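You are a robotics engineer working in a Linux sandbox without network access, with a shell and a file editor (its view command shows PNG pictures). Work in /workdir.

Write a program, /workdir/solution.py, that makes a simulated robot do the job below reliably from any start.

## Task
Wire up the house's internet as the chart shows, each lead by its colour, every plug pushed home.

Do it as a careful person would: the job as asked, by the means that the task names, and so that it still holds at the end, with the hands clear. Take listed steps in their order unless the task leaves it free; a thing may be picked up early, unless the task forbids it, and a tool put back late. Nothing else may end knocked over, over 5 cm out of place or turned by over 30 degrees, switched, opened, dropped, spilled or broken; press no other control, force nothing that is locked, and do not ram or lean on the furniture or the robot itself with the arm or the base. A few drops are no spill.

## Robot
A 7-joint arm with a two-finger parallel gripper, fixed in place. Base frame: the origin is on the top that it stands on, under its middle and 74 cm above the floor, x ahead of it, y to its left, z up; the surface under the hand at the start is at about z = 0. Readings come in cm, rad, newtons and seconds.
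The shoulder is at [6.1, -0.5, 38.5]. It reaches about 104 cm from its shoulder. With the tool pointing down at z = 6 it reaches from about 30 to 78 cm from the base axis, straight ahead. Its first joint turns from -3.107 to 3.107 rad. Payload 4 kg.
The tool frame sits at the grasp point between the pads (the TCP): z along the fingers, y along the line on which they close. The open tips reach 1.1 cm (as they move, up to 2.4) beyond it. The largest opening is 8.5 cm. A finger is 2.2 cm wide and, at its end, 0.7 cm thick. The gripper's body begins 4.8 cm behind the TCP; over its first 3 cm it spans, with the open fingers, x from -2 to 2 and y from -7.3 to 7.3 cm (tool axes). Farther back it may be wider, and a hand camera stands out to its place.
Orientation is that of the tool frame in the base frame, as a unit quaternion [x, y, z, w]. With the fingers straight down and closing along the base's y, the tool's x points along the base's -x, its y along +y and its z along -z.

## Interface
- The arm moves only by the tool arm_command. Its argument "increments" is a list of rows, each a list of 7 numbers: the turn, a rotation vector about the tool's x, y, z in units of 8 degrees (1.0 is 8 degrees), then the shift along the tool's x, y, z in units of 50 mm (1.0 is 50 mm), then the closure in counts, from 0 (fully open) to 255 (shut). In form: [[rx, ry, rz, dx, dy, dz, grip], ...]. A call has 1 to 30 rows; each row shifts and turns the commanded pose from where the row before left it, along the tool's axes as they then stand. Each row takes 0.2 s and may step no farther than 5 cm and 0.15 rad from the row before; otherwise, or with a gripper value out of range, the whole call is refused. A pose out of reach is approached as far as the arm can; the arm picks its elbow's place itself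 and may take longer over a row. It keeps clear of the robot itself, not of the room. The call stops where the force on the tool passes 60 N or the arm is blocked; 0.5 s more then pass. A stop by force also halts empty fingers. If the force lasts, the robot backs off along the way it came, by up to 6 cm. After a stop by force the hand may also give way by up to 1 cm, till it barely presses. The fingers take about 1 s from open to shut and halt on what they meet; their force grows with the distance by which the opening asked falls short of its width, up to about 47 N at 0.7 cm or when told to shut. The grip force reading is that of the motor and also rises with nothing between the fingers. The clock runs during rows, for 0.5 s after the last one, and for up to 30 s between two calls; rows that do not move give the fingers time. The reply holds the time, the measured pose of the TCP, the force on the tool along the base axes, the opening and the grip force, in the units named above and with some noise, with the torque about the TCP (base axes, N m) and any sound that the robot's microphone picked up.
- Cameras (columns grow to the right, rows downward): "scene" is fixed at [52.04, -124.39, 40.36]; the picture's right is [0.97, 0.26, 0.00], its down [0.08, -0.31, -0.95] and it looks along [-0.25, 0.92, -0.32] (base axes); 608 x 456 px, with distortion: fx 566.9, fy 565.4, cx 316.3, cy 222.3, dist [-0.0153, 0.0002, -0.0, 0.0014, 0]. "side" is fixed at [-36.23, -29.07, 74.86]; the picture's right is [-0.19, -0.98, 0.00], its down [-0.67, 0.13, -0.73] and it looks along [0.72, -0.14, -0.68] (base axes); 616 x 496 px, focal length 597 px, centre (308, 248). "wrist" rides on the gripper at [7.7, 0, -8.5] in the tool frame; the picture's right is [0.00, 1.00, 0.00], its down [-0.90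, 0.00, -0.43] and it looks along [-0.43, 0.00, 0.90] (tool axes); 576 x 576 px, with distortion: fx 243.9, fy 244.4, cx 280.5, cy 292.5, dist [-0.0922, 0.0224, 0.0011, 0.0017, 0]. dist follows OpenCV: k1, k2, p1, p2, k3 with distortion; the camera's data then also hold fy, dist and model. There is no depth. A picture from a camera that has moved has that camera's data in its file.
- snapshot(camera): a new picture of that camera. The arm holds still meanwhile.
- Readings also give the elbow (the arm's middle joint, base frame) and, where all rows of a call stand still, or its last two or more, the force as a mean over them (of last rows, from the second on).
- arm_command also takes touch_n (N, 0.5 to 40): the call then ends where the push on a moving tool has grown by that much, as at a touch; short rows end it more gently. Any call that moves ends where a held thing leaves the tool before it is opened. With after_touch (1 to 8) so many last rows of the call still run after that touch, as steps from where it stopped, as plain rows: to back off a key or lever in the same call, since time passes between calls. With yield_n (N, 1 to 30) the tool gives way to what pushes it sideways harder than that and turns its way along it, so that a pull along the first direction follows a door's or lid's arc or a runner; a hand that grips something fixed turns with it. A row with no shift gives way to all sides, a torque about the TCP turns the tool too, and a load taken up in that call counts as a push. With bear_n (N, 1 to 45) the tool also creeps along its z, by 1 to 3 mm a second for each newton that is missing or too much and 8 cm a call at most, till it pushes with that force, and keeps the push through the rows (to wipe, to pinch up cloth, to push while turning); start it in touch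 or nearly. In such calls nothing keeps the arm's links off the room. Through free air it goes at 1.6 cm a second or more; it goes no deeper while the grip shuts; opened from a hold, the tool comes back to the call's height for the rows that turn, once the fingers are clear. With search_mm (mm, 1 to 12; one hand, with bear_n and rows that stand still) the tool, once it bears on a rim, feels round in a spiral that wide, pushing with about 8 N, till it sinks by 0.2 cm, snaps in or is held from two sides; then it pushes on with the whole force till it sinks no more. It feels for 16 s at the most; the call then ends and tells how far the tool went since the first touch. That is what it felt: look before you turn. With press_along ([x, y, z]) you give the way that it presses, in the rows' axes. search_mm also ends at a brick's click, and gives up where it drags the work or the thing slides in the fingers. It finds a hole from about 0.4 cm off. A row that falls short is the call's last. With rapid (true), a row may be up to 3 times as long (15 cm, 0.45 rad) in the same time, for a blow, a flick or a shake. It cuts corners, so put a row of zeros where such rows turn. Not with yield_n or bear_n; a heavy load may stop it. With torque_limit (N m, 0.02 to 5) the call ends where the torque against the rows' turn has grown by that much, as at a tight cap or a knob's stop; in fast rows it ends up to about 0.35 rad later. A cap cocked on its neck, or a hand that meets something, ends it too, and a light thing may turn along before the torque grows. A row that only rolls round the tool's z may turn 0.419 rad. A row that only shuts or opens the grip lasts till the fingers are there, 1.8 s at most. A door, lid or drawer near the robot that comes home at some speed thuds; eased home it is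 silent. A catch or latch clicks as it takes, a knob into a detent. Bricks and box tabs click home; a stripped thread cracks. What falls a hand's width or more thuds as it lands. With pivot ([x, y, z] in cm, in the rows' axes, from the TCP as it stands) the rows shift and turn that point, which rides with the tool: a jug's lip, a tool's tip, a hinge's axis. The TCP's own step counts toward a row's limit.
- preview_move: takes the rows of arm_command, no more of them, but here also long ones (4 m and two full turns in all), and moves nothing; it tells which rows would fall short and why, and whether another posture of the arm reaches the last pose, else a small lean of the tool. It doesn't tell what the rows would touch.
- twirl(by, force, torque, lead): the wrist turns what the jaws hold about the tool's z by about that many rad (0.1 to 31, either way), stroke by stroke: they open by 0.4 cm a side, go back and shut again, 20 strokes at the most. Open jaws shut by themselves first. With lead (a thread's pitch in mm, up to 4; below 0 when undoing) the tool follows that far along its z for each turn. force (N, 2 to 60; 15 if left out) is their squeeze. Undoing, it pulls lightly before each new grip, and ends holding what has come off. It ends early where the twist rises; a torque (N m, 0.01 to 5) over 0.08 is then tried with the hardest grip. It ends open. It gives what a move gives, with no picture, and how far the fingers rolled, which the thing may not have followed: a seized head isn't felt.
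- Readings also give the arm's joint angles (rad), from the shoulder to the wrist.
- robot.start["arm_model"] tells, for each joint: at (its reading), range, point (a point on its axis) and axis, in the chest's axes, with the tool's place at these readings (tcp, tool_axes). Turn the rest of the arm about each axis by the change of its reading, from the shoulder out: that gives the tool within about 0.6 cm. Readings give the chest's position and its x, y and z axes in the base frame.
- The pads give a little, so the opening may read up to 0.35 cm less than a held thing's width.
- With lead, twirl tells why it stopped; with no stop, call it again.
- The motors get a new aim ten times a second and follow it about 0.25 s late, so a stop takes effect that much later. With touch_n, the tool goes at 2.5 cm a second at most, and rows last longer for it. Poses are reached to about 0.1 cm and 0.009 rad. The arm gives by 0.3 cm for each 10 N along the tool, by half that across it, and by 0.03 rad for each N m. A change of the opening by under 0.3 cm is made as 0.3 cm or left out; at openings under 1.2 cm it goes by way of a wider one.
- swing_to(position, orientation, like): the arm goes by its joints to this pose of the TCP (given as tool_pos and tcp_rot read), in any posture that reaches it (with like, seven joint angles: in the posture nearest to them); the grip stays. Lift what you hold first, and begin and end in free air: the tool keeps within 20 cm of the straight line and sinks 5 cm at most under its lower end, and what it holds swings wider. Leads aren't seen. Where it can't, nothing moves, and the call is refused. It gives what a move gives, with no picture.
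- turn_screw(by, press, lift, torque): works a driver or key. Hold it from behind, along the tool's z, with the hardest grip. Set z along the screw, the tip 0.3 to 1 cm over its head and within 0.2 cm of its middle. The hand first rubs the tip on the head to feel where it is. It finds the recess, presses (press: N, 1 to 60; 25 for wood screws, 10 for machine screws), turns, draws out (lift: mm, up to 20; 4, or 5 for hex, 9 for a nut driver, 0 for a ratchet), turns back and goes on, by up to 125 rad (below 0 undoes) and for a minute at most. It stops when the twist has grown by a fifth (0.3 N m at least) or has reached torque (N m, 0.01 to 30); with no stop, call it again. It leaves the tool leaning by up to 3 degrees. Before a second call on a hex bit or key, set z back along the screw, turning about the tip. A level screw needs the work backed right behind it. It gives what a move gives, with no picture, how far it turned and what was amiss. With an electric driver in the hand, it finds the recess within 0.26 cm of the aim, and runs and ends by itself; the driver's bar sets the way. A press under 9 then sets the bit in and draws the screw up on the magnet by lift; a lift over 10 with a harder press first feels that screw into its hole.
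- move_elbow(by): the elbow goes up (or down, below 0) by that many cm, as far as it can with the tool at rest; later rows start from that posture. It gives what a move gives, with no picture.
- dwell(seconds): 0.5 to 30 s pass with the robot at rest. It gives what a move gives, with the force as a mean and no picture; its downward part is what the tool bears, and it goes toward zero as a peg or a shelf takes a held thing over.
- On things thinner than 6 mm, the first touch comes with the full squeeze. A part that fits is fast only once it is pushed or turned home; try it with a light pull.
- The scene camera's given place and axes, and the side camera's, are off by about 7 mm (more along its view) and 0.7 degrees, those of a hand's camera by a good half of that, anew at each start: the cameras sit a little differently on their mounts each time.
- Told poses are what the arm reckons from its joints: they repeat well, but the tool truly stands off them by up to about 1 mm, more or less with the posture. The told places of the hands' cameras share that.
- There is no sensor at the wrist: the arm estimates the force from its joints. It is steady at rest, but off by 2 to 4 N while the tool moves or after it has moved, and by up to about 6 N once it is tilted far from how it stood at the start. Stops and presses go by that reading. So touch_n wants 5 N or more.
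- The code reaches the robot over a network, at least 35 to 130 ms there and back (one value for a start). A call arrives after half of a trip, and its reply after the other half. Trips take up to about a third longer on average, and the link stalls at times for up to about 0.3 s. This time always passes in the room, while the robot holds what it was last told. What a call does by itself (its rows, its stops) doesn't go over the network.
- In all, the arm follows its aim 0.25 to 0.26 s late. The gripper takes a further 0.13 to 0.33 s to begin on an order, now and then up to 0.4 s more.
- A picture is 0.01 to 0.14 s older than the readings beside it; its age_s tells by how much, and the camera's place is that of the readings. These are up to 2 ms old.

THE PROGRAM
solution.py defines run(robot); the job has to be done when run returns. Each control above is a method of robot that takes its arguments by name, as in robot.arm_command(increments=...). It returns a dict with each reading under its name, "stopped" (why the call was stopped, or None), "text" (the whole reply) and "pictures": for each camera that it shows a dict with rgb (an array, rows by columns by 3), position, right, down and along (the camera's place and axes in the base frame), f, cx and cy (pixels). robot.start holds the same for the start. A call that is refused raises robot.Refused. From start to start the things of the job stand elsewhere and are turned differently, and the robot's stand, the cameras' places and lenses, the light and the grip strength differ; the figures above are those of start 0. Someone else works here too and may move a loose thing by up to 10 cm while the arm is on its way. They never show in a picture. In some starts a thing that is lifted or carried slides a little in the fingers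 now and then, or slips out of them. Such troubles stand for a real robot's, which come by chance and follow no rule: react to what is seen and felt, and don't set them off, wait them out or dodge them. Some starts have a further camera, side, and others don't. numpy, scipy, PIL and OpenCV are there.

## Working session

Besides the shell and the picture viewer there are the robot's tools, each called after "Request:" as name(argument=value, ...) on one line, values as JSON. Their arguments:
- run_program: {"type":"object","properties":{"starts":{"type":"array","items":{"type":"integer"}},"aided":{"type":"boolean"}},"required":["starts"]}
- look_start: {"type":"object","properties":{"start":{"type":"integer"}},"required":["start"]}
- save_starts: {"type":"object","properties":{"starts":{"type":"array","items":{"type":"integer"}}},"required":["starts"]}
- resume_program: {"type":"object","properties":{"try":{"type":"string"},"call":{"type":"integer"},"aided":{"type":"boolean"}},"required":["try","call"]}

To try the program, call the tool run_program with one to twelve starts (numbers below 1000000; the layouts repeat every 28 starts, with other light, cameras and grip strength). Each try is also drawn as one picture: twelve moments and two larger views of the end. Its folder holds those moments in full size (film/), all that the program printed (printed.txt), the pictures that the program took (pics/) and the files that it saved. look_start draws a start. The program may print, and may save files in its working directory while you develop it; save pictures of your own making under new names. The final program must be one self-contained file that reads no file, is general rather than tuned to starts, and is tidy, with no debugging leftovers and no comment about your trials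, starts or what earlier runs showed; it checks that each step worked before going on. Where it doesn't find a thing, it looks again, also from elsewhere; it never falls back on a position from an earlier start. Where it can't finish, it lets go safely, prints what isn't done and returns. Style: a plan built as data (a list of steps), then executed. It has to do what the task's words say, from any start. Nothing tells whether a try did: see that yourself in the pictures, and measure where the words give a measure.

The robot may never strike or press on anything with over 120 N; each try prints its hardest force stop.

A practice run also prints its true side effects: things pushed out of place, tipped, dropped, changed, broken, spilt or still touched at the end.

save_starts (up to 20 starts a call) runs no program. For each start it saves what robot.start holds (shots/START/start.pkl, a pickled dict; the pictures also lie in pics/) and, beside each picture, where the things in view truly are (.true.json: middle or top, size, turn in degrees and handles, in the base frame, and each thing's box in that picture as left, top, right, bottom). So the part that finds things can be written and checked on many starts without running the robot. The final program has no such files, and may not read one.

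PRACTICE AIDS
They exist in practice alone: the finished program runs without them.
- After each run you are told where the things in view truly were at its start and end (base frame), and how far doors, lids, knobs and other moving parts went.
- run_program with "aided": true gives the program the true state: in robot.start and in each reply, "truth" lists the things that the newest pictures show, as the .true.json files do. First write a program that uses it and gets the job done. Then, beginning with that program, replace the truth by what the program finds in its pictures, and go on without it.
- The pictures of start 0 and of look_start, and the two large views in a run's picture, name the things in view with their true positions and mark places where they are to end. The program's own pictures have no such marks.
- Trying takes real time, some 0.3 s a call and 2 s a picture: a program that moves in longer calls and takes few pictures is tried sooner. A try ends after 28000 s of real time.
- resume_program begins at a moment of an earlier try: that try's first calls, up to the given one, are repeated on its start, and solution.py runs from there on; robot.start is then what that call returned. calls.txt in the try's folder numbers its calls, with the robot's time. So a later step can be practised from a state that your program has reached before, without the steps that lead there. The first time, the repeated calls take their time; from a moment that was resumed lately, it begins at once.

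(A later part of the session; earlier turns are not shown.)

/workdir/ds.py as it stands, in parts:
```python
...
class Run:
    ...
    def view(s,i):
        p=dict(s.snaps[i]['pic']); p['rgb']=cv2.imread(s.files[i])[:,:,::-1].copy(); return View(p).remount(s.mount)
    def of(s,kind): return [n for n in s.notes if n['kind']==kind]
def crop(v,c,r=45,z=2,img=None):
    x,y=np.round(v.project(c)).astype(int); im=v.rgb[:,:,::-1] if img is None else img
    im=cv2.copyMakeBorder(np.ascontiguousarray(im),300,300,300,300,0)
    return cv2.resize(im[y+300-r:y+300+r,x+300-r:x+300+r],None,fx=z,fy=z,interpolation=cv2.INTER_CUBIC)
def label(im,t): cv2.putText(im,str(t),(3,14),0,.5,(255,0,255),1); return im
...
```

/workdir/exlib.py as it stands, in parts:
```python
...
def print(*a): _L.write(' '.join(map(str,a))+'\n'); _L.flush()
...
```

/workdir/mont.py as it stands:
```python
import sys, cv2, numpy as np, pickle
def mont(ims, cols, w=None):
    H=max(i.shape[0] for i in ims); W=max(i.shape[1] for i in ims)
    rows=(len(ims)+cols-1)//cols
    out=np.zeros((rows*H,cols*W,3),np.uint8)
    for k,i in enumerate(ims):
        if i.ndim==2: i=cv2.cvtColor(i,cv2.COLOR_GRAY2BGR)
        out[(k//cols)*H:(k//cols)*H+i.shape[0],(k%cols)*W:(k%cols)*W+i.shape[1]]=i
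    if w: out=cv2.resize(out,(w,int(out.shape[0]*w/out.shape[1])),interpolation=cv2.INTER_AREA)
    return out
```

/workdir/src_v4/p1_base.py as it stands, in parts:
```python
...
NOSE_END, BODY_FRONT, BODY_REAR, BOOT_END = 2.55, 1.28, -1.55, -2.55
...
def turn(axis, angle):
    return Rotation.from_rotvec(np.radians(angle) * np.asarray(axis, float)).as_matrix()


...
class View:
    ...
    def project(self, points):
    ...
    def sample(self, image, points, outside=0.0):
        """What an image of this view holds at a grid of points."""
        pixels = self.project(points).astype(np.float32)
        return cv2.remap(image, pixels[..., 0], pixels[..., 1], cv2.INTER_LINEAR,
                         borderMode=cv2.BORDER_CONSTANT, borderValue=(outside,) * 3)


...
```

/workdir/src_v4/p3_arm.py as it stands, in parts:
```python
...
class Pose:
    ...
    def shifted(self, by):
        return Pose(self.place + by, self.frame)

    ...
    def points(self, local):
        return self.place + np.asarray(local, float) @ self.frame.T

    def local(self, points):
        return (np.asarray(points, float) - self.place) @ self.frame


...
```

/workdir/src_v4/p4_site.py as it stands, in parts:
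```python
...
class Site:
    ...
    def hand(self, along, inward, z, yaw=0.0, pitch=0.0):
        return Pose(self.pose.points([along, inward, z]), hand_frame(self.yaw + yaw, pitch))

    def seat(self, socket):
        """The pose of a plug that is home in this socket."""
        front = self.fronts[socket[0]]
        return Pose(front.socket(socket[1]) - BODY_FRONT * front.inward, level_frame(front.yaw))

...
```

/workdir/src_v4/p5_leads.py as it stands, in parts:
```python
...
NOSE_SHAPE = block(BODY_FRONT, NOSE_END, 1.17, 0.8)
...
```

```bash
cd /workdir && cat > /tmp/v7.py <<'E'
from ds import *
ims=[]
for d in ('032_*','033_*','034_*','035_*'):
    r=Run(d); c=r.of('case')[0]['case']; seat=r.site.seat(c['sock']); held=Pose(np.array(c['held'][0]),np.array(c['held'][1]))
    print(d,len(r.files),len(r.snaps))
    r.files=r.files[-len(r.snaps):]
    for i in range(4):
        s=r.snaps[i]; hand=Pose(np.array(s['tool'][0]),Rotation.from_quat(s['tool'][1]).as_matrix()); plug=hand@held; v=r.view(i)
        ce=plug.points([2.2,0,0]); o=np.round(v.project(ce))-30
        im=crop(v,ce,30,5); im=np.clip(im*(190/np.percentile(im,97)),0,255).astype(np.uint8)
        for P,col in ((plug.points(NOSE_SHAPE[NOSE_SHAPE[:,2]>0]),(255,0,255)),(seat.points([(BODY_FRONT,y*0.62,z*0.44) for y in (-1,1) for z in (-1,1)]),(0,255,0))):
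            for p in (v.project(P)-o+.5)*5-.5: cv2.circle(im,tuple(int(round(x)) for x in p),1,col,-1)
        ims.append(label(im,'%s %d'%(c['d'][4:],i)))
cv2.imwrite('tmp/a.png',mont(ims,4))
E
python /tmp/v7.py
```

```text
032_* 4 4
033_* 4 4
034_* 4 4
035_* 4 4
```

View /workdir/tmp/a.png

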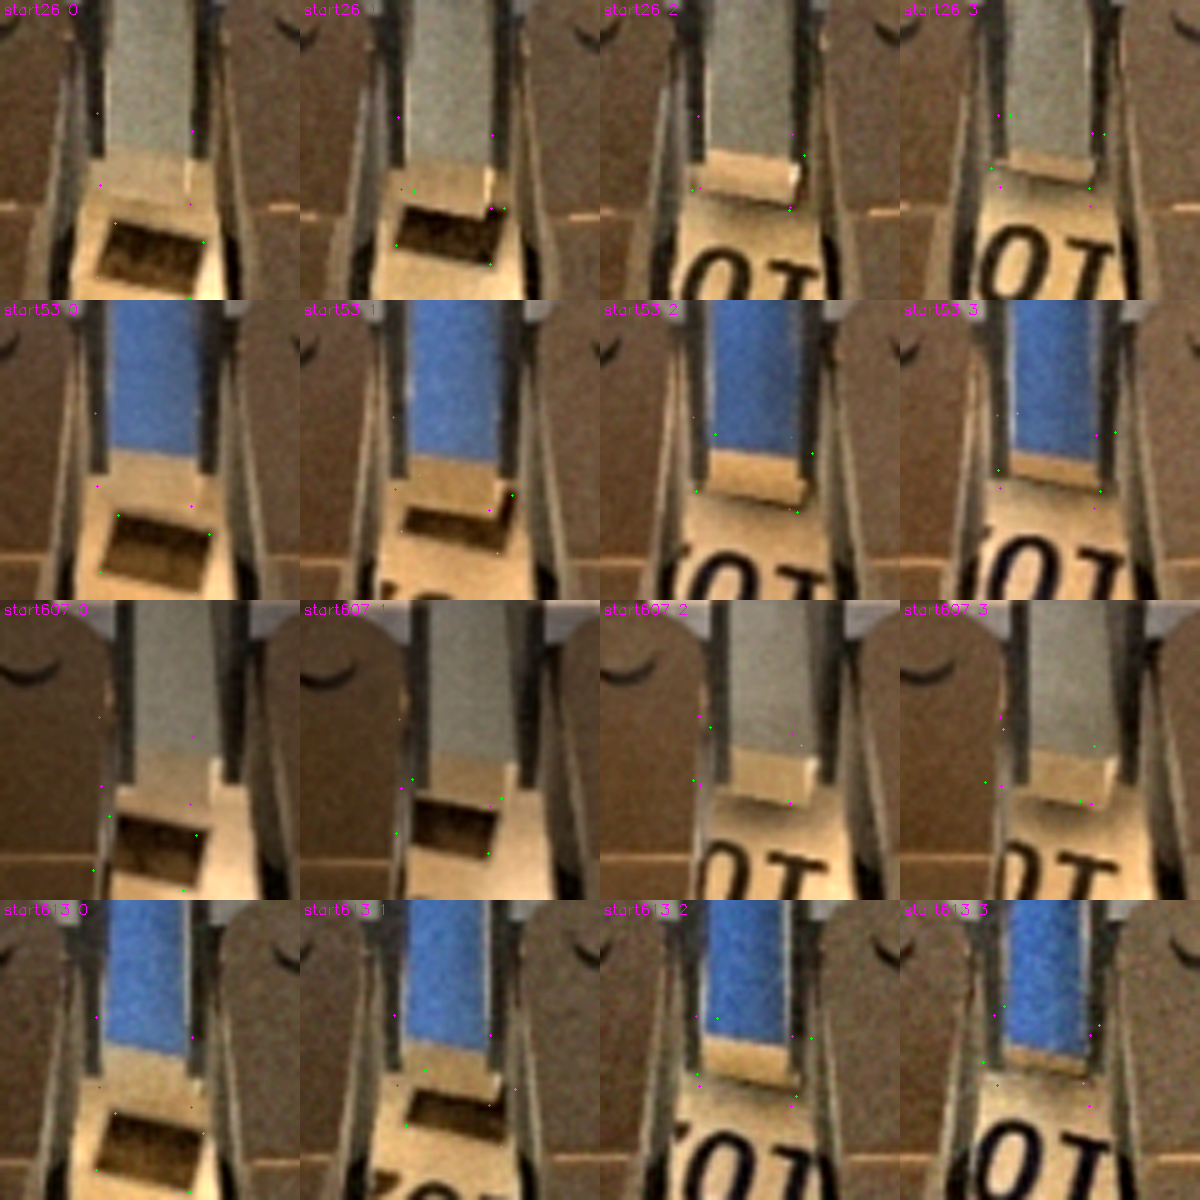

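```bash
cd /workdir && cat src/p2_row.py | sed -n 95,211p; cat > /tmp/v8.py <<'E'
from ds import *
C=pickle.load(open('cases.pkl','rb')); R={}
def gap_centre(v,width):
    hand=None
def prof(v,img,P): return v.sample(img,P)
rows=[]
for c in C:
    if c['part']!='boot' or (c['d'].endswith('607') and c['call']>480 and c['colour']=='grey'): continue
    r=R.setdefault(c['d'],Run(c['d'])); s=r.snaps[c['snap']]; v=r.view(c['snap'])
    hand=Pose(np.array(s['tool'][0]),Rotation.from_quat(s['tool'][1]).as_matrix()); held=Pose(np.array(c['held'][0]),np.array(c['held'][1])); plug=hand@held
    img=np.sqrt(v.rgb.astype(np.float32))
    # symmetry of the fingers' rear faces
    ys=np.arange(-2.2,2.201,0.02); P=np.array([[(1.1,y,z) for y in ys] for z in np.arange(-0.5,1.3,0.1)])
    g=prof(v,img,hand.points(P)).mean(axis=(0,2)); g=np.abs(ndimage.gaussian_filter1d(g,2,order=1))
    cc=np.convolve(g,g); k=np.arange(len(cc)); off=(k-(len(ys)-1))*0.01; m=np.abs(off)<0.4; off=off[m][np.argmax(cc[m])]
    # slope of the body's front edge
    best=[]; xs=np.arange(0.7,1.9,0.02)
    pl=plug.shifted(hand.frame[:,1]*(off-held.place[1]-0*held.frame[1,0]))
    for roll in np.arange(-40,41,1.0):
        q=pl@Pose(np.zeros(3),turn([1,0,0],roll)); y0=-q.local(hand.points([0,off,0]))[1]
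        yc=-(q.frame[:,2]@hand.frame[:,1])*0.67/(q.frame[:,1]@hand.frame[:,1])
        P=np.array([[(x,y,0.67) for x in xs] for y in yc+np.linspace(-0.36,0.36,13)])
        p=prof(v,img,q.points(P)).mean(axis=0); sl=np.linalg.norm(ndimage.gaussian_filter1d(p,1.5,axis=0,order=1),axis=1)
        best.append(((sl**2).sum(),roll,xs[sl.argmax()]))
    b=max(best); hroll=np.degrees(np.arcsin(hand.frame[2,1]))
    rows.append((c['res']!='ok',round(hroll),'%-13s %-6s hroll %3.0f lay %3.0f roll %3.0f x %+.2f gapoff %+.2f w %.2f %s'%(c['d'],c['colour'],hroll,c['roll'],b[1],b[2]-1.25,off,s['width'],c['res'])))
for x in sorted(rows): print(x[2])
E
python /tmp/v8.py
```

```text
                       for z in heights], axis=0)

    dark, pale = footprint(dark, (1.5, 4.0, 6.5)), footprint(pale, (1.5, 4.0, 6.5))
    wood = footprint(wood, (0.0,))
    distance = np.hypot(cells[None, :], cells[:, None])
    in_reach = ((distance > 25) & (distance < 80)).astype(np.float32)
    found = []
    for yaw in range(0, 360, 4):
        grid = (plane_grid(0, heading(yaw - 90), heading(yaw), cells, cells) + size / 2).astype(np.float32)

        def filled(image, width, depth):
            return cv2.blur(cv2.remap(image, grid[..., 0], grid[..., 1], cv2.INTER_LINEAR), (width, depth))

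        score = in_reach * np.roll(filled(wood, 56, 8), 10, axis=0)
        for box in BOXES.values():
            fill = filled(dark if box.dark else pale, round(box.width) - 2, 5)
            score = score * (0.05 + np.roll(fill, -round(box.place), axis=1))
        best, x, y = peak(score)
        middle = (x - size / 2) * heading(yaw - 90) + (y - size / 2) * heading(yaw)
        found.append((best, middle - BOX_DEPTH / 2 * heading(yaw), float(yaw)))
    kept = []
    for _, foot, yaw in sorted(found, key=lambda item: -item[0]):
        if all(abs(wrap(yaw - other)) > 7 or np.linalg.norm(foot - place) > 6 for place, other in kept):
            kept.append((foot, yaw))
    return kept[:count]


def row_at(foot, yaw):
    return {name: Front(box, foot + box.place * heading(yaw - 90), yaw) for name, box in BOXES.items()}


def find_row(view):
    """About where a picture from afar shows the row: the router's foot and yaw, or None."""
    for guess in row_guesses(view):
        fronts = [match_front(view, front, 5.0, 6.0, 0.2) for front in row_at(*guess).values()]
        fronts = [front for front in fronts if front.match > 0.48]
        if len(fronts) >= 2:
            line = fronts[-1].foot - fronts[0].foot
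            if abs(np.linalg.norm(line) - (fronts[-1].box.place - fronts[0].box.place)) < 2.0:
                feet = [front.foot - front.box.place * unit(line) for front in fronts]
                return np.mean(feet, axis=0), yaw_of(line) + 90
    return None


def place_row(view, guess):
    """The router's foot and yaw from a near picture of all three devices, or None.

    The row's length tells its distance better than the camera's tilt does.
    """
    fronts = [match_front(view, front, 9.0, 6.0, 0.2) for front in row_at(*guess).values()]
    line = fronts[-1].foot - fronts[0].foot
    scale = (fronts[-1].box.place - fronts[0].box.place) / np.linalg.norm(line)
    feet = [view.place + scale * (front.foot - view.place) - front.box.place * unit(line) for front in fronts]
    if min(front.match for front in fronts) < 0.4 or abs(scale - 1) > 0.1 or np.ptp(feet, axis=0).max() > 1.0:
        return None
    return np.mean(feet, axis=0) * [1, 1, 0], yaw_of(line) + 90


def socket_drawing(dark, cell):
    def rectangle(width, height):
        across = np.clip((width / 2 - np.abs(np.arange(-38, 39) * cell)) / cell + 0.5, 0, 1)
        down = np.clip((height / 2 - np.abs(np.arange(-33, 34) * cell)) / cell + 0.5, 0, 1)
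        return np.outer(down, across).astype(np.float32)

    drawing = rectangle(1.46, 1.08) - 1.2 * rectangle(1.3, 0.92) if dark else -rectangle(1.35, 0.97)
    return cv2.GaussianBlur(drawing, (0, 0), 1.6)


def sight_sockets(view, front, reach):
    """The empty sockets that a close picture shows: label to place on the device's front."""
    cell = 0.025
    drawing = socket_drawing(front.box.dark, cell)
    grey = view.rgb.astype(np.float32).mean(2)
    slack = round(reach / cell)
    columns, rows = ((np.arange(n + 2 * slack) - (n - 1) / 2 - slack) * cell for n in drawing.shape[::-1])
    seen = {}
    for label in front.box.sockets:
        socket = front.socket(label)
        sight = socket - view.place
        pixel = view.project(socket)
        if (np.linalg.norm(sight) > 28 or unit(sight) @ front.inward < 0.4
                or not np.all((pixel > 25) & (pixel < np.array(grey.shape[::-1]) - 25))):
            continue
        patch = view.sample(grey, plane_grid(socket, front.right, -UP, columns, rows))
        match, x, y = peak(cv2.matchTemplate(patch, drawing, cv2.TM_CCOEFF_NORMED))
        if match > (0.55 if front.box.dark else 0.9) and 0 < min(x, y) and max(x, y) < 2 * slack:
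            seen[label] = socket + (x - slack) * cell * front.right - (y - slack) * cell * UP
    return seen


def adjust(views, fronts, mount, reach):
    """Fit the devices' places and the hand camera's mounting to many views; also lists the sockets seen."""
    sightings = [(view, name, label, view.remount(mount).project(place))
                 for view in views for name, front in fronts.items()
                 for label, place in sight_sockets(view.remount(mount), front, reach).items()]

    def unpack(x):
        return {name: Front(front.box, np.array([x[7 + 3 * i], x[8 + 3 * i], x[6]]), x[9 + 3 * i])
                for i, (name, front) in enumerate(fronts.items())}

    def errors(x):
        row = unpack(x)
        for view in views:
            view.remount(x[:6])
        line = yaw_of(row["rooms"].foot - row["modem"].foot) + 90
        misses = [view.project(row[name].socket(label)) - pixel for view, name, label, pixel in sightings]
        beliefs = [x[:3] / 0.4, x[3:6] / 0.008, [x[6] / 0.05],
                   [wrap(front.yaw - line) / 0.15 for front in row.values()],
                   *[(row[name].foot - front.foot)[:2] / 3.0 for name, front in fronts.items()]]
        return np.concatenate([*misses, 0.3 * np.concatenate(beliefs)])

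    start = np.r_[mount, 0.0, np.ravel([[*front.foot[:2], front.yaw] for front in fronts.values()])]
    fit = least_squares(errors, start, loss="soft_l1", f_scale=0.4, x_scale="jac")
    misses = np.linalg.norm(errors(fit.x)[:2 * len(sightings)].reshape(-1, 2), axis=1)
    seen = [(name, label) for miss, (_, name, label, _) in zip(misses, sightings) if miss < 1.0]
    return unpack(fit.x), fit.x[:6], seen

030_start587  blue   hroll -25 lay  -1 roll  25 x +0.51 gapoff -0.01 w 0.86 ok
031_start591  grey   hroll -23 lay  -1 roll  31 x +0.49 gapoff +0.00 w 0.89 ok
028_start30   grey   hroll -21 lay  -1 roll  26 x +0.49 gapoff +0.05 w 0.89 ok
028_start53   grey   hroll -21 lay   0 roll  25 x +0.49 gapoff +0.00 w 0.87 ok
030_start560  green  hroll -21 lay   1 roll   0 x +0.15 gapoff +0.06 w 0.92 ok
031_start563  grey   hroll -21 lay   2 roll  20 x +0.49 gapoff +0.01 w 0.91 ok
031_start613  grey   hroll -21 lay   1 roll   0 x +0.07 gapoff +0.03 w 0.92 ok
031_start619  grey   hroll -21 lay   3 roll  30 x +0.49 gapoff +0.03 w 0.92 ok
030_start565  grey   hroll -19 lay   1 roll   0 x +0.09 gapoff +0.03 w 0.84 ok
028_start26   grey   hroll -18 lay   2 roll  28 x +0.51 gapoff +0.00 w 0.92 ok
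031_start563  red    hroll -18 lay   1 roll  39 x +0.49 gapoff +0.00 w 0.88 ok
028_start26   red    hroll -14 lay  -2 roll  30 x +0.53 gapoff +0.01 w 0.92 ok
030_start561  grey   hroll -14 lay   2 roll  17 x +0.55 gapoff +0.02 w 0.93 ok
030_start563  green  hroll -14 lay  -2 roll  -1 x +0.03 gapoff -0.02 w 0.88 ok
030_start565  red    hroll -14 lay  -1 roll  28 x +0.41 gapoff +0.00 w 0.88 ok
030_start570  grey   hroll -14 lay   2 roll   1 x -0.15 gapoff +0.02 w 0.92 ok
030_start570  red    hroll -14 lay  -1 roll  18 x +0.55 gapoff +0.03 w 0.88 ok
030_start576  grey   hroll -14 lay  -0 roll  -2 x -0.03 gapoff +0.00 w 0.92 ok
030_start579  grey   hroll -14 lay  -0 roll  24 x +0.53 gapoff -0.01 w 0.89 ok
030_start587  grey   hroll -14 lay  -1 roll   0 x +0.03 gapoff -0.03 w 0.86 ok
031_start563  green  hroll -14 lay  -1 roll  -2 x -0.07 gapoff -0.04 w 0.88 ok
031_start591  green  hroll -14 lay  -2 roll  -1 x -0.03 gapoff -0.03 w 0.89 ok
031_start605  grey   hroll -14 lay  -0 roll   1 x -0.07 gapoff +0.01 w 0.93 ok
031_start606  grey   hroll -14 lay   2 roll   1 x -0.01 gapoff +0.01 w 0.91 ok
031_start610  green  hroll -14 lay  -4 roll  40 x +0.43 gapoff -0.06 w 0.93 ok
031_start610  grey   hroll -14 lay   2 roll  38 x +0.53 gapoff +0.01 w 0.89 ok
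031_start614  grey   hroll -14 lay   1 roll   1 x -0.01 gapoff +0.09 w 0.88 ok
031_start619  green  hroll -14 lay  -1 roll   0 x -0.19 gapoff +0.02 w 0.92 ok
031_start621  grey   hroll -14 lay   0 roll  29 x +0.53 gapoff +0.00 w 0.90 ok
031_start621  red    hroll -14 lay   1 roll  40 x +0.53 gapoff +0.03 w 0.94 ok
028_start30   blue   hroll  -8 lay  -4 roll  -1 x -0.01 gapoff +0.05 w 0.89 ok
028_start30   green  hroll  -8 lay   0 roll   1 x -0.05 gapoff +0.06 w 0.89 ok
028_start34   grey   hroll  -8 lay   1 roll   0 x +0.03 gapoff +0.04 w 0.84 ok
028_start35   grey   hroll  -8 lay   2 roll   0 x -0.09 gapoff +0.01 w 0.92 ok
028_start51   grey   hroll  -8 lay   1 roll   0 x +0.39 gapoff +0.00 w 0.79 ok
028_start53   green  hroll  -8 lay   0 roll   0 x +0.25 gapoff -0.01 w 0.84 ok
030_start560  grey   hroll  -8 lay   1 roll   1 x +0.13 gapoff +0.04 w 0.92 ok
030_start568  grey   hroll  -8 lay  -1 roll  -1 x -0.01 gapoff +0.00 w 0.92 ok
030_start568  red    hroll  -8 lay  -2 roll  34 x +0.49 gapoff +0.03 w 0.88 ok
030_start574  grey   hroll  -8 lay   1 roll   1 x +0.11 gapoff +0.09 w 0.88 ok
030_start576  green  hroll  -8 lay   1 roll   1 x -0.01 gapoff +0.00 w 0.88 ok
030_start579  green  hroll  -8 lay  -2 roll  -1 x -0.01 gapoff -0.05 w 0.84 ok
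030_start587  green  hroll  -8 lay  -0 roll   0 x -0.01 gapoff +0.02 w 0.86 ok
030_start587  red    hroll  -8 lay  -2 roll  -1 x +0.01 gapoff -0.01 w 0.86 ok
031_start606  green  hroll  -8 lay   1 roll   1 x -0.01 gapoff +0.03 w 0.88 ok
031_start612  grey   hroll  -8 lay   1 roll   1 x -0.01 gapoff +0.01 w 0.87 ok
031_start613  green  hroll  -8 lay   4 roll   1 x +0.05 gapoff +0.00 w 0.88 ok
031_start614  red    hroll  -8 lay  -0 roll  -1 x -0.01 gapoff +0.06 w 0.92 ok
028_start48   blue   hroll   0 lay  -2 roll  -3 x +0.01 gapoff -0.01 w 0.90 ok
028_start48   grey   hroll   0 lay   0 roll  -8 x +0.05 gapoff +0.01 w 0.90 ok
028_start48   red    hroll   0 lay  -4 roll  -3 x +0.03 gapoff +0.00 w 0.90 ok
028_start49   green  hroll   0 lay  -3 roll  -1 x -0.03 gapoff +0.00 w 0.93 ok
028_start49   grey   hroll   0 lay   0 roll  -1 x -0.07 gapoff +0.01 w 0.87 ok
030_start563  blue   hroll  -0 lay   1 roll  -1 x -0.09 gapoff -0.03 w 0.91 ok
030_start564  grey   hroll   0 lay   2 roll  -3 x -0.03 gapoff -0.01 w 0.92 ok
030_start570  green  hroll  -0 lay  -0 roll   0 x -0.19 gapoff +0.02 w 0.88 ok
031_start606  red    hroll  -0 lay  -3 roll   0 x +0.33 gapoff -0.01 w 0.80 ok
031_start607  green  hroll   0 lay  -2 roll  -3 x +0.19 gapoff +0.07 w 0.94 ok
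031_start612  blue   hroll  -0 lay   1 roll  -3 x -0.05 gapoff +0.00 w 0.87 ok
031_start613  red    hroll  -0 lay   1 roll   2 x -0.09 gapoff +0.05 w 0.88 ok
031_start620  grey   hroll  -0 lay   3 roll   2 x -0.03 gapoff +0.00 w 0.89 ok
028_start49   red    hroll   1 lay  -4 roll  -1 x +0.13 gapoff +0.02 w 0.84 ok
030_start570  blue   hroll   8 lay  -0 roll   2 x -0.17 gapoff +0.04 w 0.92 ok
028_start34   blue   hroll  14 lay  -2 roll -31 x +0.45 gapoff +0.02 w 0.88 ok
028_start41   blue   hroll  14 lay  -5 roll   0 x -0.01 gapoff +0.08 w 0.94 ok
028_start43   green  hroll  14 lay   2 roll   0 x +0.05 gapoff +0.07 w 0.88 ok
030_start569  blue   hroll  14 lay  -2 roll -26 x +0.51 gapoff +0.34 w 0.94 ok
030_start563  grey   hroll -23 lay  -1 roll  22 x +0.47 gapoff +0.03 w 0.88 secure
030_start563  grey   hroll -21 lay   3 roll  22 x +0.51 gapoff -0.02 w 0.91 FAIL
031_start591  grey   hroll -21 lay   1 roll  40 x +0.37 gapoff +0.00 w 0.85 FAIL
031_start591  red    hroll -21 lay  -2 roll  -3 x +0.43 gapoff +0.00 w 0.89 FAIL
031_start613  grey   hroll -21 lay  -1 roll  28 x +0.51 gapoff +0.02 w 0.84 probe
031_start607  grey   hroll -18 lay  13 roll  35 x +0.41 gapoff +0.04 w 0.94 FAIL
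028_start26   grey   hroll -14 lay   1 roll  -2 x +0.17 gapoff +0.05 w 0.88 FAIL
028_start53   blue   hroll -14 lay  -3 roll  -5 x +0.19 gapoff +0.01 w 0.87 FAIL
030_start565  grey   hroll -14 lay   2 roll   1 x -0.01 gapoff +0.00 w 0.88 FAIL
030_start579  red    hroll -14 lay   1 roll  30 x +0.57 gapoff -0.03 w 0.89 FAIL
031_start607  grey   hroll -14 lay  -0 roll  -1 x +0.15 gapoff +0.07 w 0.94 FAIL
031_start607  grey   hroll -14 lay  24 roll  40 x +0.57 gapoff +0.07 w 0.86 FAIL
031_start613  blue   hroll -14 lay  -2 roll   0 x +0.01 gapoff +0.02 w 0.88 FAIL
031_start619  red    hroll -13 lay  -2 roll  32 x +0.43 gapoff +0.08 w 0.92 FAIL
030_start574  yellow hroll   8 lay  19 roll  18 x +0.11 gapoff +0.11 w 0.88 FAIL
031_start612  blue   hroll  14 lay  -5 roll   1 x +0.17 gapoff -0.01 w 0.87 FAIL
```

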